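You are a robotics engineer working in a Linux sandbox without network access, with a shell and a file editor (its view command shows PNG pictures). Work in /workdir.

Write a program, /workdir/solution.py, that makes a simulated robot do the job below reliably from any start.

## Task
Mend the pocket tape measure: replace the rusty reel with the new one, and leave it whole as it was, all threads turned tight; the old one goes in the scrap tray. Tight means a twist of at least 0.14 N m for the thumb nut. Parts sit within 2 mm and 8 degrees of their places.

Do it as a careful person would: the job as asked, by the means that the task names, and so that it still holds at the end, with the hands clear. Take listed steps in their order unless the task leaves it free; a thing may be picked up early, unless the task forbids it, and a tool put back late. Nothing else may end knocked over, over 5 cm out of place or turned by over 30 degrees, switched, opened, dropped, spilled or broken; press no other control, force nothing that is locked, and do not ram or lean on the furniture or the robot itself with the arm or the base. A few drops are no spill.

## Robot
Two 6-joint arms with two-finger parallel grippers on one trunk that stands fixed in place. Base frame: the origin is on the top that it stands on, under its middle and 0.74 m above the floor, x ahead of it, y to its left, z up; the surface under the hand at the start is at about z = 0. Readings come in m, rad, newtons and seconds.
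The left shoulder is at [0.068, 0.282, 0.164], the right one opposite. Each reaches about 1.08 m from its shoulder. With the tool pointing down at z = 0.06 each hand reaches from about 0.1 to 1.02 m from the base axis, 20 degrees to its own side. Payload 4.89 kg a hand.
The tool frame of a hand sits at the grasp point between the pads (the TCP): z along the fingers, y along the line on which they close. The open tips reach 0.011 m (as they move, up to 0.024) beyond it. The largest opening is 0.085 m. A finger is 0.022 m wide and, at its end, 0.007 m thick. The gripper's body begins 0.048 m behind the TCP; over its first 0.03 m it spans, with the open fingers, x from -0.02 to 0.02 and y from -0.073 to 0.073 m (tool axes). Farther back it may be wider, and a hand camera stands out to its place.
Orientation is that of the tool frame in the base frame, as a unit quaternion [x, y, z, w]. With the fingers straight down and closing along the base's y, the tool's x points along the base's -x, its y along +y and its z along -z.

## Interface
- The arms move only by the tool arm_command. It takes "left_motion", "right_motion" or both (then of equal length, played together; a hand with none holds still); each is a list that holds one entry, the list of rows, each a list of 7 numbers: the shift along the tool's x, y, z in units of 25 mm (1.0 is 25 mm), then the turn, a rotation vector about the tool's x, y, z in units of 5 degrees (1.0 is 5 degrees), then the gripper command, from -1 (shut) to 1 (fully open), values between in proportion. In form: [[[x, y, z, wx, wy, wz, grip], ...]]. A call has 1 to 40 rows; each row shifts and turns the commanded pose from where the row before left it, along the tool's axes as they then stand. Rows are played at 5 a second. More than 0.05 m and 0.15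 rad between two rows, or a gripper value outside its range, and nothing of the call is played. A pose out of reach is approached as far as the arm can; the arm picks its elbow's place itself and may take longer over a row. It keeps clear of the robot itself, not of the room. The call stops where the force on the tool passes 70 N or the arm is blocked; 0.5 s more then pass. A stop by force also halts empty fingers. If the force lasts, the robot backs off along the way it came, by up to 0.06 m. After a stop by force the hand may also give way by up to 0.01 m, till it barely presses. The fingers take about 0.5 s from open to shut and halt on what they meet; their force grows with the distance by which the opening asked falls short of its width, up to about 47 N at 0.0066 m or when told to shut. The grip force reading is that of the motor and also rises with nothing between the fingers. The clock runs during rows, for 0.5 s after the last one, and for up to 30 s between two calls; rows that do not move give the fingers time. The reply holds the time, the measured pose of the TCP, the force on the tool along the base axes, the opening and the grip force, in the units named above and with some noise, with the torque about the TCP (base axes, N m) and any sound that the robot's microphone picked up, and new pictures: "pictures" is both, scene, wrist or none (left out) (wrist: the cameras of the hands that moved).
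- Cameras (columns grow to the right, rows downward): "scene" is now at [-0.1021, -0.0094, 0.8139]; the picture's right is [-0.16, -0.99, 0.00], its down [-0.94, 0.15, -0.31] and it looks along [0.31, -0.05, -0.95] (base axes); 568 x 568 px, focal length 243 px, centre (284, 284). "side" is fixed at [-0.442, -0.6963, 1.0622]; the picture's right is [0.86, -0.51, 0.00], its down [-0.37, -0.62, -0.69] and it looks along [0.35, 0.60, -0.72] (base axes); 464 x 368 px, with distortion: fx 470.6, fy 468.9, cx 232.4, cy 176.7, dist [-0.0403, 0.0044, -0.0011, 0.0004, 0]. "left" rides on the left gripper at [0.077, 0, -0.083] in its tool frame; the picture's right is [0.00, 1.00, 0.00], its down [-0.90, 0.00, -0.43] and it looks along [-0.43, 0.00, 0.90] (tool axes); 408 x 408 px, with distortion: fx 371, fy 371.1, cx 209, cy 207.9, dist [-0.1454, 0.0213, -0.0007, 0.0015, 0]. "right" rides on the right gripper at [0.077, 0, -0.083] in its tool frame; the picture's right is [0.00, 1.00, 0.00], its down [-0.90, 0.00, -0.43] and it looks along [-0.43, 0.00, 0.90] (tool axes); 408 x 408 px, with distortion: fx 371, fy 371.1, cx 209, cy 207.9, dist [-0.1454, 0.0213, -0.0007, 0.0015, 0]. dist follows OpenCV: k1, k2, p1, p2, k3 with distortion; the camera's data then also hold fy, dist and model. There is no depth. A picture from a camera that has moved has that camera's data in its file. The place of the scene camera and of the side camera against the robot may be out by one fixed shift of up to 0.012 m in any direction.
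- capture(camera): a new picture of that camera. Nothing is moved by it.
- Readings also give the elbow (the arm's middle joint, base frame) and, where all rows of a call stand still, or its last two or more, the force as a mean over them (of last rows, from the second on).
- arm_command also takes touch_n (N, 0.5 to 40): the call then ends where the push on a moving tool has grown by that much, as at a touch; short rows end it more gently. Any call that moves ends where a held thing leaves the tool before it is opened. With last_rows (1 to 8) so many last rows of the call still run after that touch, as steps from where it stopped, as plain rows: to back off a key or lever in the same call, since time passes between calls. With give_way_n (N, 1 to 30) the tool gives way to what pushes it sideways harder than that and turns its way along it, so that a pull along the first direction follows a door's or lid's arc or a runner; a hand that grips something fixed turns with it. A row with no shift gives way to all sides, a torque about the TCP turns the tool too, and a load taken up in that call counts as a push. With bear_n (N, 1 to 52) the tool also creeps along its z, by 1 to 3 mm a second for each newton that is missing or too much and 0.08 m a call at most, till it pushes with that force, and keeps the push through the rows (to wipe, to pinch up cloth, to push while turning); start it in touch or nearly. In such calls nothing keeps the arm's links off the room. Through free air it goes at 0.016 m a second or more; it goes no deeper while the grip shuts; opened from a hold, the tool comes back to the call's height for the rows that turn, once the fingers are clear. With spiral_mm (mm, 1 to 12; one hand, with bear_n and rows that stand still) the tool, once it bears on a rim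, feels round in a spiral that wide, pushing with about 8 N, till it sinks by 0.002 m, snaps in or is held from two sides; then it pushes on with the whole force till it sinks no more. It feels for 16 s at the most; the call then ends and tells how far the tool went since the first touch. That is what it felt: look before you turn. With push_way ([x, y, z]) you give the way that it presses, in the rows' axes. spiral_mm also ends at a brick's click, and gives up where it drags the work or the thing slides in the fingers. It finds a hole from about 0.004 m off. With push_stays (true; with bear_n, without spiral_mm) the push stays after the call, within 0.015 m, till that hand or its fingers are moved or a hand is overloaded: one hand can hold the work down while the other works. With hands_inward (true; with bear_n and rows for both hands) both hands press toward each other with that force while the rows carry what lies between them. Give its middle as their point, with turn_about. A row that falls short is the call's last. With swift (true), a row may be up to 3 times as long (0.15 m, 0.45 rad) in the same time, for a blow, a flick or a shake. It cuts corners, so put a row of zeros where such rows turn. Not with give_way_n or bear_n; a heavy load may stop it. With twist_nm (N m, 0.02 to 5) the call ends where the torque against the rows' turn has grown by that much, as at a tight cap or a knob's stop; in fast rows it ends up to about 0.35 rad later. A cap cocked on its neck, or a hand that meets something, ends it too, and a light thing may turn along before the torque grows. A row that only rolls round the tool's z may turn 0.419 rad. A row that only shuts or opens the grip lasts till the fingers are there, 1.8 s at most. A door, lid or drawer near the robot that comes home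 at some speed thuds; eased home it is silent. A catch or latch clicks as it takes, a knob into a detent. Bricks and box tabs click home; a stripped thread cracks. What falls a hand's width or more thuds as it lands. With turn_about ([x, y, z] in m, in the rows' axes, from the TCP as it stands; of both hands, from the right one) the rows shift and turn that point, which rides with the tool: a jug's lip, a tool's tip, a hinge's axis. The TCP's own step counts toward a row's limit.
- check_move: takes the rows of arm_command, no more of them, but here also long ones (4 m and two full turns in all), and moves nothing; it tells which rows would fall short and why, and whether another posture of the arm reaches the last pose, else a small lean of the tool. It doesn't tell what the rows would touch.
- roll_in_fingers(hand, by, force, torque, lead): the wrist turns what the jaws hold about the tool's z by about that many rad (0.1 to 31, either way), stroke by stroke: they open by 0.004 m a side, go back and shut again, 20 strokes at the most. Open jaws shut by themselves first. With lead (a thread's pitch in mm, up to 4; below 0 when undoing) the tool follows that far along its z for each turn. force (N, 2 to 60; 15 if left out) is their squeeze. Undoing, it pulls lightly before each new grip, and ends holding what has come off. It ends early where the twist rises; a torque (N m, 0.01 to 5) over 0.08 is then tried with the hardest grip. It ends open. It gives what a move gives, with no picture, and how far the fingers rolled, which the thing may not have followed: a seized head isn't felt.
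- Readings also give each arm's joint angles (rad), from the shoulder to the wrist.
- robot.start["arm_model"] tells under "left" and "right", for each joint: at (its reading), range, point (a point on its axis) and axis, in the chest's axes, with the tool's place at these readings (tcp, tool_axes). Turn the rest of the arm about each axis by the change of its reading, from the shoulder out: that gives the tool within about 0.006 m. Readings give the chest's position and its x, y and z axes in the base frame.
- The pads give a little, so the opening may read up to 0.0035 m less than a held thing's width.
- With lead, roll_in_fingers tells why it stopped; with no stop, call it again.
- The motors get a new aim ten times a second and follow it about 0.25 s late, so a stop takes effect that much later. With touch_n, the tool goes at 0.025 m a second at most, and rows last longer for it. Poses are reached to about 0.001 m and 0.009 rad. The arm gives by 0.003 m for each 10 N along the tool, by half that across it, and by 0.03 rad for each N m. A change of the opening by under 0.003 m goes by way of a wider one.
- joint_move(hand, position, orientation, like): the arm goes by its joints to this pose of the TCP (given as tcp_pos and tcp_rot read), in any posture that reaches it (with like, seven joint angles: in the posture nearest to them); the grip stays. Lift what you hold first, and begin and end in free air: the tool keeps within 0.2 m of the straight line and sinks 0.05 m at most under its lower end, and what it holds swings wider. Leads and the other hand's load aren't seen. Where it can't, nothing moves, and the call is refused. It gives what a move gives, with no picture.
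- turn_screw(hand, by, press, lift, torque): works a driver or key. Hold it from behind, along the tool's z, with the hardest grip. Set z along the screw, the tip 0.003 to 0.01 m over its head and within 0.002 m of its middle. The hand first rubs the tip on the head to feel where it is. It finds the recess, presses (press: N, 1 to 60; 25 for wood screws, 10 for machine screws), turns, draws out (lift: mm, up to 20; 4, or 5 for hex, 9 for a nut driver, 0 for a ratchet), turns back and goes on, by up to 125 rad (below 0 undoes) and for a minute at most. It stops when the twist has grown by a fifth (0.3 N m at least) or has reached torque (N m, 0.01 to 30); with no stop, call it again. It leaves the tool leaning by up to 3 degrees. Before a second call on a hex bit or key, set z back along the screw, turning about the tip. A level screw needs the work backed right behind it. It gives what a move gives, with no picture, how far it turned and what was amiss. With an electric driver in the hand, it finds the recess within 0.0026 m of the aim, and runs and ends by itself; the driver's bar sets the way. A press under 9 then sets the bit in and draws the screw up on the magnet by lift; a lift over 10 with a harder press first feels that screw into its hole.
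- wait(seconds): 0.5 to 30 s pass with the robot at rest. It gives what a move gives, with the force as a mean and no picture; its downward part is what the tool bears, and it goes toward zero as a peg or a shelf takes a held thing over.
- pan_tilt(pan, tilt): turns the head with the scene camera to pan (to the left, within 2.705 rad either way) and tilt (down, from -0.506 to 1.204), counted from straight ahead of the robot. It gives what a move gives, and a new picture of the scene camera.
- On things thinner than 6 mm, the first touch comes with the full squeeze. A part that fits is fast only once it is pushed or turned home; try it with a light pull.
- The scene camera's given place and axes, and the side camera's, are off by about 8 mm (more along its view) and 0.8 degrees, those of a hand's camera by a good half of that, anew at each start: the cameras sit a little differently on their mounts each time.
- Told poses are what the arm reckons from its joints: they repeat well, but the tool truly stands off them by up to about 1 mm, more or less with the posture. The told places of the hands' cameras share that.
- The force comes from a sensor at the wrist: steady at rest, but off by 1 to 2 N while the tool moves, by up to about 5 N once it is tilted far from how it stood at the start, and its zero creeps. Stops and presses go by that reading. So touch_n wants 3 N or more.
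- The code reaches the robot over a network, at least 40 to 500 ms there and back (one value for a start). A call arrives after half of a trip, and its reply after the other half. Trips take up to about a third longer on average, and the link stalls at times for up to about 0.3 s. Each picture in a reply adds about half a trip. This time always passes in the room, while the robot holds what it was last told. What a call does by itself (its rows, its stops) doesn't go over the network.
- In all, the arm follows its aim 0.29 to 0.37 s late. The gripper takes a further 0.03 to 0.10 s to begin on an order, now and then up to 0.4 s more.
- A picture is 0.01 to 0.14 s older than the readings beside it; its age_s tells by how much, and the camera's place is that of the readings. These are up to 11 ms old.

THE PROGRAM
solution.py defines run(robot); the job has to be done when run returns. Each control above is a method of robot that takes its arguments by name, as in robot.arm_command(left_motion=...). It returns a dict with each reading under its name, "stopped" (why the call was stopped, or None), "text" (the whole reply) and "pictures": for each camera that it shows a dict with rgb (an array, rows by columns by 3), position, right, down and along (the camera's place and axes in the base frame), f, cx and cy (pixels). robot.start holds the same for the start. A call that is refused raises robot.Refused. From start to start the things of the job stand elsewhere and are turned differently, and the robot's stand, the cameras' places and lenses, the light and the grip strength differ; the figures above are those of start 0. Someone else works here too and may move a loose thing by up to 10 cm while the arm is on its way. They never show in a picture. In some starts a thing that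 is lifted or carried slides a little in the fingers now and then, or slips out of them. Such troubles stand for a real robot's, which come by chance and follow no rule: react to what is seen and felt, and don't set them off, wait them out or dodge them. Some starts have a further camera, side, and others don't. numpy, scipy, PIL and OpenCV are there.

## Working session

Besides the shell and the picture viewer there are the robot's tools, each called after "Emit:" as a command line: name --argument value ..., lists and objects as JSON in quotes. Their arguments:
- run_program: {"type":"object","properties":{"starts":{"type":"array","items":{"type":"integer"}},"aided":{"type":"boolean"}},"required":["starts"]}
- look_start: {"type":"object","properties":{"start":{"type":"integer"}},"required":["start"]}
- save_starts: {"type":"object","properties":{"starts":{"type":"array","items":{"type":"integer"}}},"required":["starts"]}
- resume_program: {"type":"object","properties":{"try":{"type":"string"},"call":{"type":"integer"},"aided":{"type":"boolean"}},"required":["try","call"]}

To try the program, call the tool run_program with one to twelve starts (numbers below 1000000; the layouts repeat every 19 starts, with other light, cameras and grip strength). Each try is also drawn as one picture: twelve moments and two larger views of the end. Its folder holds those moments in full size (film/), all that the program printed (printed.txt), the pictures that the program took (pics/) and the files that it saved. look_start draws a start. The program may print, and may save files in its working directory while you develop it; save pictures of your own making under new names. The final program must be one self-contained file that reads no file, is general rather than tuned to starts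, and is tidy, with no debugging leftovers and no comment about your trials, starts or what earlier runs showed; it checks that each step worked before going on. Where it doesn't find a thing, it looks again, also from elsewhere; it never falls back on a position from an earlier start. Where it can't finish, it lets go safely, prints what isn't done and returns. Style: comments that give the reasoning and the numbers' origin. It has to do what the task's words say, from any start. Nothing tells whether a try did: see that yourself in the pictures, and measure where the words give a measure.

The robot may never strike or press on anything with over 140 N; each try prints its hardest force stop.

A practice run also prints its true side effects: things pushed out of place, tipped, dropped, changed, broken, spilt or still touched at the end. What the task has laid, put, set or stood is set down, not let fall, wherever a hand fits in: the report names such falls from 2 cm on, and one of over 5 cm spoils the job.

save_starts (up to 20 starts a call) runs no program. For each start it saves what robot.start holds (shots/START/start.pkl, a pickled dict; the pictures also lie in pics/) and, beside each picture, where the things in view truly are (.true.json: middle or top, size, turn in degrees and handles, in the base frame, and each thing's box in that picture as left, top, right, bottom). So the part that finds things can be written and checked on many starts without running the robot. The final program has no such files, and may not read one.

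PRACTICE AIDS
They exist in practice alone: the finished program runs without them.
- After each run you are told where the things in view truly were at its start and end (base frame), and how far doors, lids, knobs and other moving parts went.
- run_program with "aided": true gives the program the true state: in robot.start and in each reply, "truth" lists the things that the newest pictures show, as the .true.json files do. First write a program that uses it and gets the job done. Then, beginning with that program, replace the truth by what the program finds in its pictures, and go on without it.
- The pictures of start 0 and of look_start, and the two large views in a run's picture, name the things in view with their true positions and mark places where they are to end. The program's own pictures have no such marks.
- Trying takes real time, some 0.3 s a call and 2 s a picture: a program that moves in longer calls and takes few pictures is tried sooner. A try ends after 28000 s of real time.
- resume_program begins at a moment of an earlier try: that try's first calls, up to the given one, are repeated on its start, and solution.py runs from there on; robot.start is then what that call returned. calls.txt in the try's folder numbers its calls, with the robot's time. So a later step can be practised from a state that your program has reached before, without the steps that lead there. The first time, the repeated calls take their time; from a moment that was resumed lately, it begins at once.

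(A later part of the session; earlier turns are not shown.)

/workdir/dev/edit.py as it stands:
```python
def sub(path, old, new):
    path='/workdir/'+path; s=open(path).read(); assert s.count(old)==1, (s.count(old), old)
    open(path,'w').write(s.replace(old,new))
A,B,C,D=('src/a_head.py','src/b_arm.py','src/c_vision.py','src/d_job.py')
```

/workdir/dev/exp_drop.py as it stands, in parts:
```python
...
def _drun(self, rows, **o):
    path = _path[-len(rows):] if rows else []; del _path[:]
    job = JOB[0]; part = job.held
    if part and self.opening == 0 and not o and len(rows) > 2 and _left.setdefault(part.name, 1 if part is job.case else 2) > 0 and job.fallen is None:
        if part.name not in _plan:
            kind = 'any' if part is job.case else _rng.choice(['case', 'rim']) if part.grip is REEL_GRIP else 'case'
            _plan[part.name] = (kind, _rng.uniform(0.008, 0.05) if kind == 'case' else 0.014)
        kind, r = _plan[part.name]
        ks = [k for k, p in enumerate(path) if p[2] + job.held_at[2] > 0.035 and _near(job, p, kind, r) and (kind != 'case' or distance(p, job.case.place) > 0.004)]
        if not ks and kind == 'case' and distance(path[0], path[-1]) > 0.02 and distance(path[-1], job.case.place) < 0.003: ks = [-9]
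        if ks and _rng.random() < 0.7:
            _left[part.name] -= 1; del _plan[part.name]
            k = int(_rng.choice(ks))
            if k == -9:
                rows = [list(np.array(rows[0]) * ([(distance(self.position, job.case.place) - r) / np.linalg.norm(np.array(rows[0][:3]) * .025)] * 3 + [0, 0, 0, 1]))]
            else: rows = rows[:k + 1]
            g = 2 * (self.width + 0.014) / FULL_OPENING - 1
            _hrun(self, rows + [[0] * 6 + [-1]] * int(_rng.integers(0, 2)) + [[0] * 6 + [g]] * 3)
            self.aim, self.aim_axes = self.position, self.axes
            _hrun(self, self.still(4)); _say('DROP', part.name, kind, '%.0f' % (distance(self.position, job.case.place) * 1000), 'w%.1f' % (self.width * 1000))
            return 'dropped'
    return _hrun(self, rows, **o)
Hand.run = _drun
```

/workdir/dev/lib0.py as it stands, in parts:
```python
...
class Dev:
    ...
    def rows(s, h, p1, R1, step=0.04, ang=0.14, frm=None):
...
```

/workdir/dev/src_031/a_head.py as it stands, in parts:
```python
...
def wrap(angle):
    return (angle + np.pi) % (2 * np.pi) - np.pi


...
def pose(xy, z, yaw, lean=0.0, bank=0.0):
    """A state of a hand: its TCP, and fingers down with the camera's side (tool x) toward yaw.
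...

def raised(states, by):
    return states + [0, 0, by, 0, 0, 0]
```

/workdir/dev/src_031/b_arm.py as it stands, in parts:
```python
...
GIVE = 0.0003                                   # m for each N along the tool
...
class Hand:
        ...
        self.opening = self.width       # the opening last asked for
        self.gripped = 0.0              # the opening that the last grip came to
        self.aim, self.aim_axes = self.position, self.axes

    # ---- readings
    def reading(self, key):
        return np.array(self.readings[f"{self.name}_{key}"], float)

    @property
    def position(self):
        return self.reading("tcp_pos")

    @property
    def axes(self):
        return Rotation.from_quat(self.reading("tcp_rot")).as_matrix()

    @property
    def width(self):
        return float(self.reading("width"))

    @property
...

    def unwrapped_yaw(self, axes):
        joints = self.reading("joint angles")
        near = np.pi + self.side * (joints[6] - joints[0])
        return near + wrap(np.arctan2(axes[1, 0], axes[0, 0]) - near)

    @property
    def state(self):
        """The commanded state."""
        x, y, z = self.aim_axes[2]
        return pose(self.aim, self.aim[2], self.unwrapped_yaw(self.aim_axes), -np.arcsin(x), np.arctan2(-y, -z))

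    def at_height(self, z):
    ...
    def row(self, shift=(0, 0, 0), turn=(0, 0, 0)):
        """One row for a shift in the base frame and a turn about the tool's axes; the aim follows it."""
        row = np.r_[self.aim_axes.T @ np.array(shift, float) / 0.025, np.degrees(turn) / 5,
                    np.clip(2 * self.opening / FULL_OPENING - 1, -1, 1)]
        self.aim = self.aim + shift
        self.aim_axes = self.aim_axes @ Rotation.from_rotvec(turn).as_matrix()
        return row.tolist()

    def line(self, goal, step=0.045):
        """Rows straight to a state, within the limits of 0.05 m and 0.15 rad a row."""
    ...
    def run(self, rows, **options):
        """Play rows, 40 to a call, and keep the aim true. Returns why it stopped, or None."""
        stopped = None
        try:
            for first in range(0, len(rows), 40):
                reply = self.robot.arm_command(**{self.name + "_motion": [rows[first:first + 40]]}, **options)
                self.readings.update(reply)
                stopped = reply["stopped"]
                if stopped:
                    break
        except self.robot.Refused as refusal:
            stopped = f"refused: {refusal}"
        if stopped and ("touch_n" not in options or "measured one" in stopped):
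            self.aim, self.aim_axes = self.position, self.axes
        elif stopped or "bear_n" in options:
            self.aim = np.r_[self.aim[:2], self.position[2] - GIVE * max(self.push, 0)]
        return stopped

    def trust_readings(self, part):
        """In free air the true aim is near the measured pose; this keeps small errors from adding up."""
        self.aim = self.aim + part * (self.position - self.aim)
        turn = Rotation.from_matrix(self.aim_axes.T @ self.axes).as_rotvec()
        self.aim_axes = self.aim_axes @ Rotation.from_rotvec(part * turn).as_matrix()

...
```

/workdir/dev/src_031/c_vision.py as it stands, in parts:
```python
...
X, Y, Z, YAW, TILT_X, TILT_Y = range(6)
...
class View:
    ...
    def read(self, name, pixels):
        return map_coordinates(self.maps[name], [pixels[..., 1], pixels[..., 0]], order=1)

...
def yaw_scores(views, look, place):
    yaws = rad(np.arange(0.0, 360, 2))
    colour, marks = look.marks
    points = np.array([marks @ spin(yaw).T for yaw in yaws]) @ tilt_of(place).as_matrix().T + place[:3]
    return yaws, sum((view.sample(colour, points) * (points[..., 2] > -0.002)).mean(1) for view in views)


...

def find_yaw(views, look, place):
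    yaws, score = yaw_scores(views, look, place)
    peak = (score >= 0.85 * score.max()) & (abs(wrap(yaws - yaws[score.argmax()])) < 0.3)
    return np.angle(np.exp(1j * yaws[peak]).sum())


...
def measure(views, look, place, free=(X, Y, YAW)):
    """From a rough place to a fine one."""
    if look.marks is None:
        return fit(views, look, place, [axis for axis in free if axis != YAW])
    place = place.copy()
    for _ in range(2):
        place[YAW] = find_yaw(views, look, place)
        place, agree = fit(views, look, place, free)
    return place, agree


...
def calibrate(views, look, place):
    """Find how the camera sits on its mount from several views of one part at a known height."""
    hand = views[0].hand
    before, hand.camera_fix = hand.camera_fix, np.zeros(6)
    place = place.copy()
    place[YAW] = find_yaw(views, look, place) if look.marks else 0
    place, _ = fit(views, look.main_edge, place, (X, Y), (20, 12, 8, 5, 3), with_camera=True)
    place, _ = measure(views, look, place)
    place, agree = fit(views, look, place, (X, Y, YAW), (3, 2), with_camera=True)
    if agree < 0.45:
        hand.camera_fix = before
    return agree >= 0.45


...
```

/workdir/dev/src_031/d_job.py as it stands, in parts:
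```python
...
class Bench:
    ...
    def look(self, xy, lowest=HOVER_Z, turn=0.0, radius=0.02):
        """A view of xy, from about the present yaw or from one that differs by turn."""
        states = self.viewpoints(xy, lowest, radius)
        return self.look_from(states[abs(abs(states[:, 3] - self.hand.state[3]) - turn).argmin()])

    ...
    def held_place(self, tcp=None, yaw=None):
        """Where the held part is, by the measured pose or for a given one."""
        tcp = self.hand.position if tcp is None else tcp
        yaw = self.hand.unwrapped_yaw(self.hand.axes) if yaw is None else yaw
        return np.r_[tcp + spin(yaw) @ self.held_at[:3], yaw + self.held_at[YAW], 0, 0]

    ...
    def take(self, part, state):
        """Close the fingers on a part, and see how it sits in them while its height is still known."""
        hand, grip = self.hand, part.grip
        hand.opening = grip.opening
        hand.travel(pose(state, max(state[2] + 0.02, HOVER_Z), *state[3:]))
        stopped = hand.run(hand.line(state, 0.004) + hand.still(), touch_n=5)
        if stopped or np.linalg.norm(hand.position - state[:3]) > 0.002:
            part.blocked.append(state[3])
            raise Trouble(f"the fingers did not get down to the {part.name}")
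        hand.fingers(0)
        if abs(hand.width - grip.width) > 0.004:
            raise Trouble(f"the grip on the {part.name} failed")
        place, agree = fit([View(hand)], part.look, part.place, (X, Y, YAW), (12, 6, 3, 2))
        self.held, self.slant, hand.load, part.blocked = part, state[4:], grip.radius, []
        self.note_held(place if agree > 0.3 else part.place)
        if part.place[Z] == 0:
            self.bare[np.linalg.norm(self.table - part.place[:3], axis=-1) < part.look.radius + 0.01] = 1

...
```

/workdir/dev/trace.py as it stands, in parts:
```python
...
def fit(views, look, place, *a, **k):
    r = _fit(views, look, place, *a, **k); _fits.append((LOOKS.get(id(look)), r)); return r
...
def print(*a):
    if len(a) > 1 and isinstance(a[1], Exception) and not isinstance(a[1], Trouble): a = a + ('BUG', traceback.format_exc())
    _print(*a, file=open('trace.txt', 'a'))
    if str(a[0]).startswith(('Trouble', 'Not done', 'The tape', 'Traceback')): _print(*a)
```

```bash
cd /workdir; python3 - <<'E'
import pickle,glob,re,collections
for f in sorted(glob.glob('/workdir/runs/03[01]*/log.pkl')+glob.glob('/workdir/runs/029*/log.pkl')):
    for i,(n,kw,rep) in enumerate(pickle.load(open(f,'rb'))):
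        for l in rep.get('text','').split('\n'):
            if not re.match(r'(clock|left_|right_|chest|head pan|left joints allow|right joints allow|picture|truth|stopped)',l) and n!='start':
                k=re.sub(r'-?[\d.]+','N',l)[:70]
                if 'reach' in l or 'short' in l: print(f[14:-8],i,l[:200],'|',rep['stopped'])
E
python3 - <<'E'
import pickle
log=pickle.load(open('/workdir/runs/031_start65/log.pkl','rb'))
print(log[199][2]['text'][850:]); print(list(log[199][2]))
E
```

```text
029_start49 90 left hand out of reach, approached as far as the arm can: row 5 (row 5: joint 6 at its end (1 is at the shoulder); short by 0.006 m and 0.122 rad) | None
029_start50 310 left hand out of reach, approached as far as the arm can: row 26 (row 26: joint 6 at its end (1 is at the shoulder); short by 0.008 m and 0.122 rad) | None
029_start50 311 left hand out of reach, approached as far as the arm can: row 1 (row 1: joint 6 at its end (1 is at the shoulder); short by 0.008 m and 0.122 rad) | None
029_start51 519 right hand out of reach, approached as far as the arm can: row 16 (row 16: joint 6 at its end (1 is at the shoulder); short by 0.004 m and 0.105 rad) | None
029_start51 520 right hand out of reach, approached as far as the arm can: row 1 (row 1: joint 6 at its end (1 is at the shoulder); short by 0.007 m and 0.122 rad) | None
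029_start54 67 left hand out of reach, approached as far as the arm can: row 30 (row 30: joint 6 at its end (1 is at the shoulder); short by 0.003 m and 0.07 rad) | None
029_start54 68 left hand out of reach, approached as far as the arm can: row 1 (row 1: joint 6 at its end (1 is at the shoulder); short by 0.006 m and 0.122 rad) | None
029_start54 69 left hand out of reach, approached as far as the arm can: row 1 (row 1: joint 6 at its end (1 is at the shoulder); short by 0.006 m and 0.122 rad) | None
029_start54 70 left hand out of reach, approached as far as the arm can: row 1 (row 1: joint 6 at its end (1 is at the shoulder); short by 0.005 m and 0.122 rad) | None
029_start54 326 left hand out of reach, approached as far as the arm can: row 12 (row 12: joint 6 at its end (1 is at the shoulder); short by 0.003 m and 0.122 rad) | None
029_start54 327 left hand out of reach, approached as far as the arm can: row 1 (row 1: joint 6 at its end (1 is at the shoulder); short by 0.009 m and 0.122 rad) | None
029_start54 328 left hand out of reach, approached as far as the arm can: row 1 (row 1: joint 6 at its end (1 is at the shoulder); short by 0.009 m and 0.122 rad) | None
029_start54 369 right hand out of reach, approached as far as the arm can: row 16 (row 16: joint 6 at its end (1 is at the shoulder); short by 0.006 m and 0.122 rad) | None
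029_start54 370 right hand out of reach, approached as far as the arm can: row 1 (row 1: joint 6 at its end (1 is at the shoulder); short by 0.008 m and 0.122 rad) | None
029_start54 371 right hand out of reach, approached as far as the arm can: row 1 (row 1: joint 6 at its end (1 is at the shoulder); short by 0.007 m and 0.122 rad) | None
029_start54 420 left hand out of reach, approached as far as the arm can: row 12 (row 12: joint 6 at its end (1 is at the shoulder); short by 0.003 m and 0.122 rad) | None
029_start54 421 left hand out of reach, approached as far as the arm can: row 1 (row 1: joint 6 at its end (1 is at the shoulder); short by 0.009 m and 0.122 rad) | None
029_start54 422 left hand out of reach, approached as far as the arm can: row 1 (row 1: joint 6 at its end (1 is at the shoulder); short by 0.009 m and 0.122 rad) | None
029_start54 463 right hand out of reach, approached as far as the arm can: row 16 (row 16: joint 6 at its end (1 is at the shoulder); short by 0.006 m and 0.122 rad) | None
029_start54 464 right hand out of reach, approached as far as the arm can: row 1 (row 1: joint 6 at its end (1 is at the shoulder); short by 0.008 m and 0.122 rad) | None
029_start54 465 right hand out of reach, approached as far as the arm can: row 1 (row 1: joint 6 at its end (1 is at the shoulder); short by 0.007 m and 0.122 rad) | None
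029_start54 506 left hand out of reach, approached as far as the arm can: row 12 (row 12: joint 6 at its end (1 is at the shoulder); short by 0.003 m and 0.105 rad) | None
029_start54 507 left hand out of reach, approached as far as the arm can: row 1 (row 1: joint 6 at its end (1 is at the shoulder); short by 0.009 m and 0.122 rad) | None
029_start54 508 left hand out of reach, approached as far as the arm can: row 1 (row 1: joint 6 at its end (1 is at the shoulder); short by 0.009 m and 0.122 rad) | None
029_start54 549 right hand out of reach, approached as far as the arm can: row 16 (row 16: joint 6 at its end (1 is at the shoulder); short by 0.006 m and 0.122 rad) | None
029_start54 550 right hand out of reach, approached as far as the arm can: row 1 (row 1: joint 6 at its end (1 is at the shoulder); short by 0.008 m and 0.122 rad) | None
029_start54 551 right hand out of reach, approached as far as the arm can: row 1 (row 1: joint 6 at its end (1 is at the shoulder); short by 0.007 m and 0.122 rad) | None
029_start56 138 right hand out of reach, approached as far as the arm can: row 16 (row 16: joint 6 at its end (1 is at the shoulder); short by 0.005 m and 0.052 rad) | None
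029_start56 139 right hand out of reach, approached as far as the arm can: row 1 (row 1: joint 6 at its end (1 is at the shoulder); short by 0.023 m and 0.122 rad) | None
029_start56 538 right hand out of reach, approached as far as the arm can: row 16 (row 16: joint 6 at its end (1 is at the shoulder); short by 0.005 m and 0.052 rad) | None
029_start56 539 right hand out of reach, approached as far as the arm can: row 1 (row 1: joint 6 at its end (1 is at the shoulder); short by 0.023 m and 0.122 rad) | None
029_start57 522 right hand out of reach, approached as far as the arm can: row 14 (row 14: joint 6 at its end (1 is at the shoulder); short by 0.004 m and 0.07 rad) | None
029_start59 465 left hand out of reach, approached as far as the arm can: row 40 (row 40: joint 6 at its end (1 is at the shoulder); short by 0.005 m and 0.105 rad) | None
029_start59 466 left hand out of reach, approached as far as the arm can: row 1 (row 1: joint 6 at its end (1 is at the shoulder); short by 0.008 m and 0.122 rad) | None
029_start60 88 left hand out of reach, approached as far as the arm can: row 4 (row 4: joint 6 at its end (1 is at the shoulder); short by 0.003 m and 0.07 rad) | None
030_start1 74 right hand out of reach, approached as far as the arm can: row 37 (row 37: joint 6 at its end (1 is at the shoulder); short by 0.003 m and 0.14 rad) | None
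030_start1 75 right hand out of reach, approached as far as the arm can: row 1 (row 1: joint 6 at its end (1 is at the shoulder); short by 0.001 m and 0.122 rad) | None
030_start1 116 right hand out of reach, approached as far as the arm can: row 37 (row 37: joint 6 at its end (1 is at the shoulder); short by 0.002 m and 0.122 rad) | None
030_start1 117 right hand out of reach, approached as far as the arm can: row 1 (row 1: joint 6 at its end (1 is at the shoulder); short by 0.001 m and 0.122 rad) | None
030_start1 166 right hand out of reach, approached as far as the arm can: row 37 (row 37: joint 6 at its end (1 is at the shoulder); short by 0.002 m and 0.14 rad) | None
030_start1 167 right hand out of reach, approached as far as the arm can: row 1 (row 1: joint 6 at its end (1 is at the shoulder); short by 0.002 m and 0.122 rad) | None
030_start1 193 right hand out of reach, approached as far as the arm can: row 33 (row 33: the arm would meet the robot's body; short by 0.0 m and 0.14 rad) | None
030_start1 194 right hand out of reach, approached as far as the arm can: row 1 (row 1: the arm would meet the robot's body; short by 0.0 m and 0.14 rad) | None
030_start1 210 right hand out of reach, approached as far as the arm can: row 39 (row 39: joint 6 at its end (1 is at the shoulder); short by 0.002 m and 0.122 rad) | None
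030_start1 211 right hand out of reach, approached as far as the arm can: row 1 (row 1: joint 6 at its end (1 is at the shoulder); short by 0.001 m and 0.122 rad) | None
030_start1 212 right hand out of reach, approached as far as the arm can: row 1 (row 1: joint 6 at its end (1 is at the shoulder); short by 0.002 m and 0.07 rad) | None
030_start1 321 left hand out of reach, approached as far as the arm can: row 8 (row 8: joint 6 at its end (1 is at the shoulder); short by 0.005 m and 0.122 rad) | None
030_start1 341 left hand out of reach, approached as far as the arm can: row 1 (row 1: joint 6 at its end (1 is at the shoulder); short by 0.005 m and 0.14 rad) | None
030_start1 417 left hand out of reach, approached as far as the arm can: row 8 (row 8: joint 6 at its end (1 is at the shoulder); short by 0.006 m and 0.105 rad) | None
030_start1 437 left hand out of reach, approached as far as the arm can: row 1 (row 1: joint 6 at its end (1 is at the shoulder); short by 0.005 m and 0.14 rad) | None
030_start1 505 left hand out of reach, approached as far as the arm can: row 8 (row 8: joint 6 at its end (1 is at the shoulder); short by 0.005 m and 0.122 rad) | None
030_start1 525 left hand out of reach, approached as far as the arm can: row 1 (row 1: joint 6 at its end (1 is at the shoulder); short by 0.005 m and 0.14 rad) | None
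030_start16 44 right hand out of reach, approached as far as the arm can: row 36 (row 36: joint 6 at its end (1 is at the shoulder); short by 0.004 m and 0.14 rad) | None
030_start16 45 right hand out of reach, approached as far as the arm can: row 1 (row 1: joint 6 at its end (1 is at the shoulder); short by 0.003 m and 0.14 rad) | None
030_start16 108 left hand out of reach, approached as far as the arm can: row 36 (row 36: joint 6 at its end (1 is at the shoulder); short by 0.007 m and 0.122 rad) | None
030_start16 109 left hand out of reach, approached as far as the arm can: row 1 (row 1: joint 6 at its end (1 is at the shoulder); short by 0.007 m and 0.122 rad) | None
030_start16 110 left hand out of reach, approached as far as the arm can: row 1 (row 1: joint 6 at its end (1 is at the shoulder); short by 0.001 m and 0.122 rad) | None
030_start16 111 left hand out of reach, approached as far as the arm can: row 1 (row 1: joint 6 at its end (1 is at the shoulder); short by 0.002 m and 0.122 rad) | None
030_start16 173 left hand out of reach, approached as far as the arm can: row 35 (row 35: joint 6 at its end (1 is at the shoulder); short by 0.002 m and 0.07 rad) | None
030_start16 174 left hand out of reach, approached as far as the arm can: row 1 (row 1: joint 6 at its end (1 is at the shoulder); short by 0.004 m and 0.122 rad) | None
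030_start16 175 left hand out of reach, approached as far as the arm can: row 1 (row 1: joint 6 at its end (1 is at the shoulder); short by 0.004 m and 0.122 rad) | None
030_start16 176 left hand out of reach, approached as far as the arm can: row 1 (row 1: joint 6 at its end (1 is at the shoulder); short by 0.002 m and 0.122 rad) | None
030_start16 177 left hand out of reach, approached as far as the arm can: row 1 (row 1: joint 6 at its end (1 is at the shoulder); short by 0.002 m and 0.122 rad) | None
030_start16 187 left hand out of reach, approached as far as the arm can: row 11 (row 11: joint 6 at its end (1 is at the shoulder); short by 0.002 m and 0.07 rad) | None
030_start16 295 left hand out of reach, approached as far as the arm can: row 36 (row 36: joint 6 at its end (1 is at the shoulder); short by 0.007 m and 0.122 rad) | None
030_start16 296 left hand out of reach, approached as far as the arm can: row 1 (row 1: joint 6 at its end (1 is at the shoulder); short by 0.007 m and 0.122 rad) | None
030_start16 297 left hand out of reach, approached as far as the arm can: row 1 (row 1: joint 6 at its end (1 is at the shoulder); short by 0.001 m and 0.122 rad) | None
030_start16 298 left hand out of reach, approached as far as the arm can: row 1 (row 1: joint 6 at its end (1 is at the shoulder); short by 0.002 m and 0.122 rad) | None
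030_start16 360 left hand out of reach, approached as far as the arm can: row 35 (row 35: joint 6 at its end (1 is at the shoulder); short by 0.002 m and 0.07 rad) | None
030_start16 361 left hand out of reach, approached as far as the arm can: row 1 (row 1: joint 6 at its end (1 is at the shoulder); short by 0.004 m and 0.122 rad) | None
030_start16 362 left hand out of reach, approached as far as the arm can: row 1 (row 1: joint 6 at its end (1 is at the shoulder); short by 0.004 m and 0.122 rad) | None
030_start16 363 left hand out of reach, approached as far as the arm can: row 1 (row 1: joint 6 at its end (1 is at the shoulder); short by 0.002 m and 0.122 rad) | None
030_start16 364 left hand out of reach, approached as far as the arm can: row 1 (row 1: joint 6 at its end (1 is at the shoulder); short by 0.002 m and 0.122 rad) | None
030_start16 374 left hand out of reach, approached as far as the arm can: row 10 (row 10: joint 6 at its end (1 is at the shoulder); short by 0.002 m and 0.07 rad) | None
030_start16 482 left hand out of reach, approached as far as the arm can: row 36 (row 36: joint 6 at its end (1 is at the shoulder); short by 0.007 m and 0.122 rad) | None
030_start16 483 left hand out of reach, approached as far as the arm can: row 1 (row 1: joint 6 at its end (1 is at the shoulder); short by 0.008 m and 0.122 rad) | None
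030_start16 484 left hand out of reach, approached as far as the arm can: row 1 (row 1: joint 6 at its end (1 is at the shoulder); short by 0.012 m and 0.122 rad) | None
030_start16 546 left hand out of reach, approached as far as the arm can: row 35 (row 35: joint 6 at its end (1 is at the shoulder); short by 0.002 m and 0.07 rad) | None
030_start16 547 left hand out of reach, approached as far as the arm can: row 1 (row 1: joint 6 at its end (1 is at the shoulder); short by 0.004 m and 0.122 rad) | None
030_start16 548 left hand out of reach, approached as far as the arm can: row 1 (row 1: joint 6 at its end (1 is at the shoulder); short by 0.004 m and 0.122 rad) | None
030_start16 549 left hand out of reach, approached as far as the arm can: row 1 (row 1: joint 6 at its end (1 is at the shoulder); short by 0.002 m and 0.122 rad) | None
030_start16 550 left hand out of reach, approached as far as the arm can: row 1 (row 1: joint 6 at its end (1 is at the shoulder); short by 0.002 m and 0.122 rad) | None
030_start16 560 left hand out of reach, approached as far as the arm can: row 10 (row 10: joint 6 at its end (1 is at the shoulder); short by 0.003 m and 0.07 rad) | None
030_start16 669 left hand out of reach, approached as far as the arm can: row 21 (row 21: joint 6 at its end (1 is at the shoulder); short by 0.001 m and 0.14 rad) | None
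030_start16 670 left hand out of reach, approached as far as the arm can: row 1 (row 1: joint 6 at its end (1 is at the shoulder); short by 0.001 m and 0.14 rad) | None
030_start16 732 left hand out of reach, approached as far as the arm can: row 36 (row 36: joint 6 at its end (1 is at the shoulder); short by 0.007 m and 0.122 rad) | None
030_start16 733 left hand out of reach, approached as far as the arm can: row 1 (row 1: joint 6 at its end (1 is at the shoulder); short by 0.008 m and 0.122 rad) | None
030_start16 734 left hand out of reach, approached as far as the arm can: row 1 (row 1: joint 6 at its end (1 is at the shoulder); short by 0.012 m and 0.122 rad) | None
030_start16 744 left hand out of reach, approached as far as the arm can: row 10 (row 10: joint 6 at its end (1 is at the shoulder); short by 0.006 m and 0.122 rad) | None
< truncated lines 90-98 >
...nd out of reach, approached as far as the arm can: row 1 (row 1: joint 6 at its end (1 is at the shoulder); short by 0.008 m and 0.122 rad) | None
030_start16 1218 left hand out of reach, approached as far as the arm can: row 1 (row 1: joint 6 at its end (1 is at the shoulder); short by 0.012 m and 0.122 rad) | None
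030_start16 1280 left hand out of reach, approached as far as the arm can: row 36 (row 36: joint 6 at its end (1 is at the shoulder); short by 0.007 m and 0.122 rad) | None
030_start16 1281 left hand out of reach, approached as far as the arm can: row 1 (row 1: joint 6 at its end (1 is at the shoulder); short by 0.007 m and 0.122 rad) | None
030_start16 1282 left hand out of reach, approached as far as the arm can: row 1 (row 1: joint 6 at its end (1 is at the shoulder); short by 0.001 m and 0.122 rad) | None
030_start16 1283 left hand out of reach, approached as far as the arm can: row 1 (row 1: joint 6 at its end (1 is at the shoulder); short by 0.002 m and 0.122 rad) | None
030_start16 1293 left hand out of reach, approached as far as the arm can: row 9 (row 9: joint 6 at its end (1 is at the shoulder); short by 0.009 m and 0.122 rad) | None
030_start16 1401 left hand out of reach, approached as far as the arm can: row 36 (row 36: joint 6 at its end (1 is at the shoulder); short by 0.007 m and 0.122 rad) | None
030_start16 1402 left hand out of reach, approached as far as the arm can: row 1 (row 1: joint 6 at its end (1 is at the shoulder); short by 0.008 m and 0.122 rad) | None
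030_start16 1403 left hand out of reach, approached as far as the arm can: row 1 (row 1: joint 6 at its end (1 is at the shoulder); short by 0.012 m and 0.122 rad) | None
030_start16 1475 left hand out of reach, approached as far as the arm can: row 9 (row 9: joint 6 at its end (1 is at the shoulder); short by 0.009 m and 0.122 rad) | None
030_start16 1583 left hand out of reach, approached as far as the arm can: row 35 (row 35: joint 6 at its end (1 is at the shoulder); short by 0.002 m and 0.07 rad) | None
030_start16 1584 left hand out of reach, approached as far as the arm can: row 1 (row 1: joint 6 at its end (1 is at the shoulder); short by 0.004 m and 0.122 rad) | None
030_start16 1585 left hand out of reach, approached as far as the arm can: row 1 (row 1: joint 6 at its end (1 is at the shoulder); short by 0.004 m and 0.122 rad) | None
030_start16 1586 left hand out of reach, approached as far as the arm can: row 1 (row 1: joint 6 at its end (1 is at the shoulder); short by 0.002 m and 0.122 rad) | None
030_start16 1587 left hand out of reach, approached as far as the arm can: row 1 (row 1: joint 6 at its end (1 is at the shoulder); short by 0.002 m and 0.122 rad) | None
030_start16 1649 left hand out of reach, approached as far as the arm can: row 35 (row 35: joint 6 at its end (1 is at the shoulder); short by 0.002 m and 0.07 rad) | None
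030_start16 1650 left hand out of reach, approached as far as the arm can: row 1 (row 1: joint 6 at its end (1 is at the shoulder); short by 0.004 m and 0.122 rad) | None
030_start16 1651 left hand out of reach, approached as far as the arm can: row 1 (row 1: joint 6 at its end (1 is at the shoulder); short by 0.004 m and 0.122 rad) | None
030_start16 1652 left hand out of reach, approached as far as the arm can: row 1 (row 1: joint 6 at its end (1 is at the shoulder); short by 0.002 m and 0.122 rad) | None
030_start16 1653 left hand out of reach, approached as far as the arm can: row 1 (row 1: joint 6 at its end (1 is at the shoulder); short by 0.002 m and 0.122 rad) | None
030_start16 1663 left hand out of reach, approached as far as the arm can: row 11 (row 11: joint 6 at its end (1 is at the shoulder); short by 0.002 m and 0.07 rad) | None
030_start16 1833 left hand out of reach, approached as far as the arm can: row 35 (row 35: joint 6 at its end (1 is at the shoulder); short by 0.002 m and 0.07 rad) | None
030_start16 1834 left hand out of reach, approached as far as the arm can: row 1 (row 1: joint 6 at its end (1 is at the shoulder); short by 0.004 m and 0.122 rad) | None
030_start16 1835 left hand out of reach, approached as far as the arm can: row 1 (row 1: joint 6 at its end (1 is at the shoulder); short by 0.004 m and 0.122 rad) | None
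030_start16 1836 left hand out of reach, approached as far as the arm can: row 1 (row 1: joint 6 at its end (1 is at the shoulder); short by 0.002 m and 0.122 rad) | None
030_start16 1837 left hand out of reach, approached as far as the arm can: row 1 (row 1: joint 6 at its end (1 is at the shoulder); short by 0.002 m and 0.122 rad) | None
030_start16 1847 left hand out of reach, approached as far as the arm can: row 10 (row 10: joint 6 at its end (1 is at the shoulder); short by 0.002 m and 0.07 rad) | None
030_start16 2017 left hand out of reach, approached as far as the arm can: row 35 (row 35: joint 6 at its end (1 is at the shoulder); short by 0.002 m and 0.07 rad) | None
030_start16 2018 left hand out of reach, approached as far as the arm can: row 1 (row 1: joint 6 at its end (1 is at the shoulder); short by 0.004 m and 0.122 rad) | None
030_start16 2019 left hand out of reach, approached as far as the arm can: row 1 (row 1: joint 6 at its end (1 is at the shoulder); short by 0.004 m and 0.122 rad) | None
030_start16 2020 left hand out of reach, approached as far as the arm can: row 1 (row 1: joint 6 at its end (1 is at the shoulder); short by 0.002 m and 0.122 rad) | None
030_start16 2021 left hand out of reach, approached as far as the arm can: row 1 (row 1: joint 6 at its end (1 is at the shoulder); short by 0.002 m and 0.122 rad) | None
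030_start16 2031 left hand out of reach, approached as far as the arm can: row 11 (row 11: joint 6 at its end (1 is at the shoulder); short by 0.002 m and 0.052 rad) | None
030_start16 2139 left hand out of reach, approached as far as the arm can: row 36 (row 36: joint 6 at its end (1 is at the shoulder); short by 0.007 m and 0.122 rad) | None
030_start16 2140 left hand out of reach, approached as far as the arm can: row 1 (row 1: joint 6 at its end (1 is at the shoulder); short by 0.007 m and 0.122 rad) | None
030_start16 2141 left hand out of reach, approached as far as the arm can: row 1 (row 1: joint 6 at its end (1 is at the shoulder); short by 0.001 m and 0.122 rad) | None
030_start16 2142 left hand out of reach, approached as far as the arm can: row 1 (row 1: joint 6 at its end (1 is at the shoulder); short by 0.002 m and 0.122 rad) | None
030_start16 2204 left hand out of reach, approached as far as the arm can: row 36 (row 36: joint 6 at its end (1 is at the shoulder); short by 0.007 m and 0.122 rad) | None
030_start16 2205 left hand out of reach, approached as far as the arm can: row 1 (row 1: joint 6 at its end (1 is at the shoulder); short by 0.008 m and 0.122 rad) | None
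030_start16 2206 left hand out of reach, approached as far as the arm can: row 1 (row 1: joint 6 at its end (1 is at the shoulder); short by 0.012 m and 0.122 rad) | None
030_start16 2216 left hand out of reach, approached as far as the arm can: row 10 (row 10: joint 6 at its end (1 is at the shoulder); short by 0.006 m and 0.122 rad) | None
030_start16 2324 left hand out of reach, approached as far as the arm can: row 35 (row 35: joint 6 at its end (1 is at the shoulder); short by 0.002 m and 0.07 rad) | None
030_start16 2325 left hand out of reach, approached as far as the arm can: row 1 (row 1: joint 6 at its end (1 is at the shoulder); short by 0.004 m and 0.122 rad) | None
030_start16 2326 left hand out of reach, approached as far as the arm can: row 1 (row 1: joint 6 at its end (1 is at the shoulder); short by 0.004 m and 0.122 rad) | None
030_start16 2327 left hand out of reach, approached as far as the arm can: row 1 (row 1: joint 6 at its end (1 is at the shoulder); short by 0.002 m and 0.122 rad) | None
030_start16 2328 left hand out of reach, approached as far as the arm can: row 1 (row 1: joint 6 at its end (1 is at the shoulder); short by 0.002 m and 0.122 rad) | None
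030_start16 2390 left hand out of reach, approached as far as the arm can: row 36 (row 36: joint 6 at its end (1 is at the shoulder); short by 0.007 m and 0.122 rad) | None
030_start16 2391 left hand out of reach, approached as far as the arm can: row 1 (row 1: joint 6 at its end (1 is at the shoulder); short by 0.007 m and 0.122 rad) | None
030_start16 2392 left hand out of reach, approached as far as the arm can: row 1 (row 1: joint 6 at its end (1 is at the shoulder); short by 0.001 m and 0.122 rad) | None
030_start16 2393 left hand out of reach, approached as far as the arm can: row 1 (row 1: joint 6 at its end (1 is at the shoulder); short by 0.002 m and 0.122 rad) | None
030_start16 2403 left hand out of reach, approached as far as the arm can: row 9 (row 9: joint 6 at its end (1 is at the shoulder); short by 0.009 m and 0.122 rad) | None
030_start8 35 right hand out of reach, approached as far as the arm can: row 8 (row 8: the arm would meet the robot's body; short by 0.003 m and 0.0 rad) | None
031_start54 25 right hand out of reach, approached as far as the arm can: row 6 (row 6: joint 6 at its end (1 is at the shoulder); short by 0.002 m and 0.105 rad) | None
031_start54 68 left hand out of reach, approached as far as the arm can: row 30 (row 30: joint 6 at its end (1 is at the shoulder); short by 0.003 m and 0.07 rad) | None
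031_start54 69 left hand out of reach, approached as far as the arm can: row 1 (row 1: joint 6 at its end (1 is at the shoulder); short by 0.006 m and 0.122 rad) | None
031_start54 70 left hand out of reach, approached as far as the arm can: row 1 (row 1: joint 6 at its end (1 is at the shoulder); short by 0.006 m and 0.122 rad) | None
031_start54 71 left hand out of reach, approached as far as the arm can: row 1 (row 1: joint 6 at its end (1 is at the shoulder); short by 0.005 m and 0.122 rad) | None
031_start54 417 left hand out of reach, approached as far as the arm can: row 11 (row 11: joint 6 at its end (1 is at the shoulder); short by 0.002 m and 0.07 rad) | None
031_start64 13 right hand out of reach, approached as far as the arm can: row 16 (row 16: joint 6 at its end (1 is at the shoulder); short by 0.006 m and 0.122 rad) | None
031_start64 14 right hand out of reach, approached as far as the arm can: row 1 (row 1: joint 6 at its end (1 is at the shoulder); short by 0.008 m and 0.122 rad) | None
031_start64 15 right hand out of reach, approached as far as the arm can: row 1 (row 1: joint 6 at its end (1 is at the shoulder); short by 0.007 m and 0.122 rad) | None
031_start64 344 right hand out of reach, approached as far as the arm can: row 21 (row 21: joint 6 at its end (1 is at the shoulder); short by 0.016 m and 0.14 rad) | None
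031_start64 345 right hand out of reach, approached as far as the arm can: row 1 (row 1: joint 6 at its end (1 is at the shoulder); short by 0.007 m and 0.122 rad) | None
031_start64 346 right hand out of reach, approached as far as the arm can: row 1 (row 1: joint 6 at its end (1 is at the shoulder); short by 0.006 m and 0.122 rad) | None
031_start65 199 right hand out of reach, approached as far as the arm can: row 8 (row 8: the arm would meet the robot's body; short by 0.004 m and 0.0 rad) | None
031_start67 338 left hand out of reach, approached as far as the arm can: row 8 (row 8: joint 6 at its end (1 is at the shoulder); short by 0.012 m and 0.14 rad) | None
031_start68 88 left hand out of reach, approached as far as the arm can: row 5 (row 5: joint 6 at its end (1 is at the shoulder); short by 0.006 m and 0.122 rad) | None
031_start68 519 left hand out of reach, approached as far as the arm can: row 4 (row 4: joint 6 at its end (1 is at the shoulder); short by 0.006 m and 0.122 rad) | None
031_start69 13 right hand out of reach, approached as far as the arm can: row 16 (row 16: joint 6 at its end (1 is at the shoulder); short by 0.007 m and 0.14 rad) | None
031_start69 14 right hand out of reach, approached as far as the arm can: row 1 (row 1: joint 6 at its end (1 is at the shoulder); short by 0.008 m and 0.122 rad) | None
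031_start69 15 right hand out of reach, approached as far as the arm can: row 1 (row 1: joint 6 at its end (1 is at the shoulder); short by 0.007 m and 0.122 rad) | None
031_start70 132 left hand out of reach, approached as far as the arm can: row 35 (row 35: joint 6 at its end (1 is at the shoulder); short by 0.004 m and 0.07 rad) | None
031_start70 133 left hand out of reach, approached as far as the arm can: row 1 (row 1: joint 6 at its end (1 is at the shoulder); short by 0.007 m and 0.105 rad) | None
031_start70 134 left hand out of reach, approached as far as the arm can: row 1 (row 1: joint 6 at its end (1 is at the shoulder); short by 0.009 m and 0.122 rad) | None
031_start70 135 left hand out of reach, approached as far as the arm can: row 1 (row 1: joint 6 at its end (1 is at the shoulder); short by 0.005 m and 0.122 rad) | None
031_start70 427 left hand out of reach, approached as far as the arm can: row 1 (row 1: joint 6 at its end (1 is at the shoulder); short by 0.02 m and 0.14 rad) | None
031_start70 428 left hand out of reach, approached as far as the arm can: row 1 (row 1: joint 6 at its end (1 is at the shoulder); short by 0.006 m and 0.122 rad) | None
031_start70 501 left hand out of reach, approached as far as the arm can: row 3 (row 3: joint 6 at its end (1 is at the shoulder); short by 0.013 m and 0.105 rad) | None
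031_start70 502 left hand out of reach, approached as far as the arm can: row 1 (row 1: joint 6 at its end (1 is at the shoulder); short by 0.016 m and 0.122 rad) | None
031_start70 519 left hand out of reach, approached as far as the arm can: row 31 (row 31: joint 6 at its end (1 is at the shoulder); short by 0.008 m and 0.157 rad) | None
031_start70 520 left hand out of reach, approached as far as the arm can: row 1 (row 1: joint 6 at its end (1 is at the shoulder); short by 0.006 m and 0.14 rad) | None
031_start71 331 left hand out of reach, approached as far as the arm can: row 38 (row 38: joint 6 at its end (1 is at the shoulder); short by 0.002 m and 0.105 rad) | None
031_start71 332 left hand out of reach, approached as far as the arm can: row 1 (row 1: joint 6 at its end (1 is at the shoulder); short by 0.003 m and 0.122 rad) | None
t axes: [[1.0, 0.0, 0.0], [0.0, 1.0, 0.0], [0.0, 0.0, 1.0]]
['stopped', 'text', 'clock', 'left_tcp_pos', 'left_tcp_rot', 'left_wrist_force', 'left_moment', 'left_width', 'left_grasp_force', 'left_joint angles', 'left_elbow', 'right_tcp_pos', 'right_tcp_rot', 'right_wrist_force', 'right_moment', 'right_width', 'right_grasp_force', 'right_joint angles', 'right_elbow', 'right hand out of reach, approached as far as the arm can', "right joints allow a turn about the tool's z of", 'chest position', 'chest axes', 'pictures']
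```

```bash
cd /workdir; cat > /tmp/j1.py <<'E'
import pickle,sys,numpy as np
from scipy.spatial.transform import Rotation as R
np.set_printoptions(precision=2,suppress=True,linewidth=200)
def show(run,a,b):
    log=pickle.load(open(f'/workdir/runs/{run}/log.pkl','rb'))
    for i in range(a,b+1):
        n,kw,rep=log[i]
        if n!='arm_command': print(i,n); continue
        h='left' if 'left_motion' in kw else 'right'; rows=np.array(kw[h+'_motion'][0]); M=R.from_quat(rep[h+'_tcp_rot']).as_matrix()
        print(i,h,len(rows),'sumroll %.2f'%np.radians(5*rows[:,5].sum()),'p',np.array(rep[h+'_tcp_pos'])*1000,'yaw %.2f'%np.arctan2(M[1,0],M[0,0]),'z',M[:,2],'q',np.array(rep[h+'_joint angles']),[v[:60] for k,v in rep.items() if 'reach' in k])
show('031_start64',10,17); show('031_start70',130,137); show('031_start71',329,334)
log=pickle.load(open(f'/workdir/runs/031_start64/log.pkl','rb'))
print(log[0][2]['arm_model']['right']['range'])
E
python3 /tmp/j1.py
```

```text
10 right 9 sumroll -0.00 p [ 219.5 -119.   339.2] yaw 0.00 z [-0. -0. -1.] q [ 0.68 -0.43  0.    1.92  1.49  1.57 -2.46] []
11 capture
12 right 40 sumroll 5.32 p [ 288.  -421.2  360.4] yaw 0.96 z [-0.   -0.01 -1.  ] q [-0.63 -0.74  0.    1.99  1.25  1.58  1.55] []
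13 right 40 sumroll 5.38 p [ 266.1 -537.4  353.1] yaw -1.05 z [ 0.01  0.   -1.  ] q [-1.13 -0.72  0.    2.    1.28  1.56  3.06] ['row 16 (row 16: joint 6 at its end (1 is at the shoulder); s']
14 right 40 sumroll 5.39 p [ 265.6 -538.2  353. ] yaw -1.05 z [ 0.01  0.   -1.  ] q [-1.13 -0.72  0.    2.    1.28  1.56  3.06] ['row 1 (row 1: joint 6 at its end (1 is at the shoulder); sho']
15 right 15 sumroll 1.89 p [ 264.9 -538.2  353. ] yaw -1.06 z [ 0.01  0.01 -1.  ] q [-1.14 -0.72  0.    2.    1.27  1.56  3.06] ['row 1 (row 1: joint 6 at its end (1 is at the shoulder); sho']
16 right 16 sumroll -1.93 p [-113.9 -835.4  500.6] yaw 0.87 z [-0.   -0.01 -1.  ] q [-2.27 -0.07  0.    1.24  1.17  1.57 -0.  ] []
17 left 30 sumroll 2.67 p [280.3 180.6 357.7] yaw 2.73 z [-0.01  0.01 -1.  ] q [ 0.4  -0.46  0.    1.89  1.42  1.57 -0.01] []
130 right 7 sumroll 0.00 p [ 200.7 -191.    53.8] yaw -0.79 z [-0.  0. -1.] q [ 0.49 -0.38  0.    2.69  2.31  1.57 -1.86] []
131 right 1 sumroll 0.00 p [ 200.7 -191.    53.9] yaw -0.79 z [-0.  0. -1.] q [ 0.5  -0.38  0.    2.69  2.3   1.57 -1.86] []
132 left 40 sumroll 5.31 p [281.4 446.1 485.4] yaw 0.84 z [-0.    0.01 -1.  ] q [-0.75 -0.62  0.    1.6   0.98  1.58 -3.06] ['row 35 (row 35: joint 6 at its end (1 is at the shoulder); s']
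133 left 40 sumroll 5.31 p [283.8 443.6 485.4] yaw 0.81 z [-0.    0.01 -1.  ] q [-0.74 -0.62  0.    1.6   0.99  1.58 -3.06] ['row 1 (row 1: joint 6 at its end (1 is at the shoulder); sho']
134 left 40 sumroll 5.35 p [283.7 441.5 484.6] yaw 0.80 z [-0.01  0.01 -1.  ] q [-0.72 -0.61  0.    1.6   0.99  1.58 -3.06] ['row 1 (row 1: joint 6 at its end (1 is at the shoulder); sho']
135 left 13 sumroll 1.61 p [284.7 441.2 484.5] yaw 0.79 z [-0.01  0.01 -1.  ] q [-0.71 -0.61  0.    1.6   0.99  1.58 -3.06] ['row 1 (row 1: joint 6 at its end (1 is at the shoulder); sho']
136 left 12 sumroll 0.40 p [110.3  24.9 339.3] yaw 0.39 z [ 0.  0. -1.] q [ 1.1  -0.28  0.    1.83  1.55  1.57 -1.65] []
137 left 7 sumroll -0.00 p [110.8  24.4  74.5] yaw 0.39 z [-0.  0. -1.] q [ 1.1  -0.01  0.    2.35  2.34  1.57 -1.65] []
329 right 1 sumroll 0.00 p [224.  139.7  53.9] yaw 0.53 z [ 0. -0. -1.] q [ 1.06  0.41  0.    1.87  2.28  1.57 -2.62] []
330 left 40 sumroll 1.69 p [261.7 194.6 448.7] yaw -2.56 z [-0.  0. -1.] q [ 0.38 -0.47  0.    1.65  1.18  1.57  0.96] []
331 left 40 sumroll 5.34 p [  2.1  96.2 409.7] yaw -1.25 z [ 0.  0. -1.] q [ 1.33 -0.43  0.    1.74  1.31  1.57 -3.06] ['row 38 (row 38: joint 6 at its end (1 is at the shoulder); s']
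332 left 23 sumroll 2.96 p [  1.1  96.3 410. ] yaw -1.26 z [ 0.  0. -1.] q [ 1.33 -0.43  0.    1.74  1.31  1.57 -3.06] ['row 1 (row 1: joint 6 at its end (1 is at the shoulder); sho']
333 left 23 sumroll -2.96 p [ -7.5 108.6 339.9] yaw 1.70 z [ 0.  0. -1.] q [ 1.35 -0.49  0.    1.95  1.46  1.57 -0.09] []
334 left 7 sumroll -0.00 p [ -7.  109.   74.2] yaw 1.70 z [ 0.  0. -1.] q [ 1.35 -0.25  0.    2.54  2.29  1.57 -0.09] []
[[-2.96706, 2.96706], [-1.65806, 1.95477], [0.0, 0.0], [0.03491, 2.86234], [-1.15192, 4.76475], [-2.96706, 2.96706], [-3.05433, 3.05433]]
```

```bash
cd /workdir; python3 - <<'E'
exec(open('/workdir/dev/edit.py').read())
sub(B,"""        self.aim, self.aim_axes = self.position, self.axes

    # ---- readings
""","""        self.aim, self.aim_axes, self.aim_yaw = self.position, self.axes, self.yaw

    # ---- readings
""")
sub(B,"""    def unwrapped_yaw(self, axes):
        joints = self.reading("joint angles")
        near = np.pi + self.side * (joints[6] - joints[0])
        return near + wrap(np.arctan2(axes[1, 0], axes[0, 0]) - near)
""","""    @property
    def yaw(self):
        joints = self.reading("joint angles")
        return yaw_near(self.axes, np.pi + self.side * (joints[6] - joints[0]))
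""")
sub(B,"""        return pose(self.aim, self.aim[2], self.unwrapped_yaw(self.aim_axes), -np.arcsin(x), np.arctan2(-y, -z))
""","""        return pose(self.aim, self.aim[2], yaw_near(self.aim_axes, self.aim_yaw), -np.arcsin(x), np.arctan2(-y, -z))
""")
sub(B,"""        self.aim_axes = self.aim_axes @ Rotation.from_rotvec(turn).as_matrix()
        return row.tolist()
""","""        self.aim_axes = self.aim_axes @ Rotation.from_rotvec(turn).as_matrix()
        self.aim_yaw = yaw_near(self.aim_axes, self.aim_yaw)
        return row.tolist()
""")
sub(B,"""                stopped = reply["stopped"]
""","""                stopped = reply["stopped"] or ("out of reach" if "out of reach" in reply["text"] else None)
""")
sub(B,"""        if stopped and ("touch_n" not in options or "measured one" in stopped):
            self.aim, self.aim_axes = self.position, self.axes
        elif stopped or "bear_n" in options:
            self.aim = np.r_[self.aim[:2], self.position[2] - GIVE * max(self.push, 0)]
        return stopped
""","""        # A touch or a press only changes how deep the aim lies; after any other stop it is the measured pose.
        if stopped and ("touch_n" not in options or "measured one" in stopped or stopped == "out of reach"):
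            self.trust_readings(1)
        elif stopped or "bear_n" in options:
            self.aim = np.r_[self.aim[:2], self.position[2] - GIVE * max(self.push, 0)]
        self.aim_yaw = self.yaw
        return stopped
""")
sub(A,"""def raised(states, by):""","""def yaw_near(axes, near):
    return near + wrap(np.arctan2(axes[1, 0], axes[0, 0]) - near)


def raised(states, by):""")
sub(D,"""        yaw = self.hand.unwrapped_yaw(self.hand.axes) if yaw is None else yaw
""","""        yaw = self.hand.yaw if yaw is None else yaw
""")
sub(D,"""        yaw = self.hand.unwrapped_yaw(self.hand.axes)
        self.held_at""","""        yaw = self.hand.yaw
        self.held_at""")
sub(D,"""        if stopped or np.linalg.norm(hand.position - state[:3]) > 0.002:
            part.blocked""","""        if stopped or np.linalg.norm(hand.position - state[:3]) > 0.003:
            part.blocked""")
sub(C,"""def find_yaw(views, look, place):
    yaws, score = yaw_scores(views, look, place)
    peak = (score >= 0.85 * score.max()) & (abs(wrap(yaws - yaws[score.argmax()])) < 0.3)
    return np.angle(np.exp(1j * yaws[peak]).sum())
""","""def likely_yaws(views, look, place):
    \"\"\"Where the marks show best, the best first. A reel's tail that is seen edge-on is not the only peak.\"\"\"
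    yaws, score = yaw_scores(views, look, place)
    found = []
    for k in np.argsort(-score):
        near = abs(wrap(yaws - yaws[k])) < 0.2
        if score[k] >= max(score[near].max(), 0.5 * score.max()) and all(abs(wrap(yaws[k] - yaw)) > 0.2 for yaw in found):
            found.append(np.angle(np.exp(1j * yaws[near & (score >= 0.85 * score[k])]).sum()))
    return found[:3]
""")
sub(C,"""    place = place.copy()
    for _ in range(2):
        place[YAW] = find_yaw(views, look, place)
        place, agree = fit(views, look, place, free)
    return place, agree
""","""    for _ in range(2):
        fits = [fit(views, look, np.r_[place[:YAW], yaw, place[TILT_X:]], free) for yaw in likely_yaws(views, look, place)]
        place, agree = fits[np.argmax([agree - 0.04 * rank for rank, (_, agree) in enumerate(fits)])]
    return place, agree
""")
sub(C,"""find_yaw(views, look, place) if look.marks else 0""","""likely_yaws(views, look, place)[0] if look.marks else 0""")
E
grep -n "unwrapped_yaw\|find_yaw\|held_place(" src/*.py dev/trace.py dev/exp_drop.py dev/exp_edge.py
python3 - <<'E'
import pickle,glob,re,collections
c=collections.Counter()
for f in sorted(glob.glob('/workdir/runs/031*/log.pkl')):
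    for i,(n,kw,rep) in enumerate(pickle.load(open(f,'rb'))):
        if rep.get('stopped'): c[re.sub(r'-?[\d.]+','N',rep['stopped']).replace('left','H').replace('right','H')[:200]]+=1
        for k in rep:
            if not re.match(r'(left_|right_|clock|stopped|text|pictures|chest|head pan)',k): c['KEY '+re.sub(r'-?[\d.]+','N',k)[:100]]+=1
for k,v in c.most_common(30): print(v,k)
E
```

```text
src/d_job.py:354:    def held_place(self, tcp=None, yaw=None):
src/d_job.py:405:        view, expected = View(self.hand), self.held_place()
src/d_job.py:419:        part.place = self.held_place()
src/d_job.py:1010:            self.fallen, self.held.place, self.held.apart = self.held, self.held_place(), True
dev/trace.py:34:_wrap(Bench, 'take', lambda s, r, p, st: _say('take', p.name, 'w%.1f' % (s.hand.width * 1000), 'lean%.0f' % np.degrees(st[4]) if abs(st[4]) > .01 else '', _fm(s.held_at), '%.2f' % _fits[-1][1][1], _err(p.name, s.held_place())))
dev/trace.py:36:_wrap(Bench, 'let_go', None, lambda s: _say('let go', s.held.name, _fm(s.held_place()), 'F', s.hand.reading('wrist_force'), 'case', _ag(s.case.look), _err('tape measure', s.case.place)))
3133 KEY right joints allow a turn about the tool's z of
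1125 KEY left joints allow a turn about the tool's z of
842 KEY taken
130 stopped in row N (H hand): the force on the tool changed by as much as was asked; the commanded pose now lies on the row's line, as far along as the tool got
20 KEY left hand out of reach, approached as far as the arm can
12 KEY arm_model
11 KEY right hand out of reach, approached as far as the arm can
4 stopped in row N (H hand): the held thing H the tool; the commanded pose is now the measured one
```

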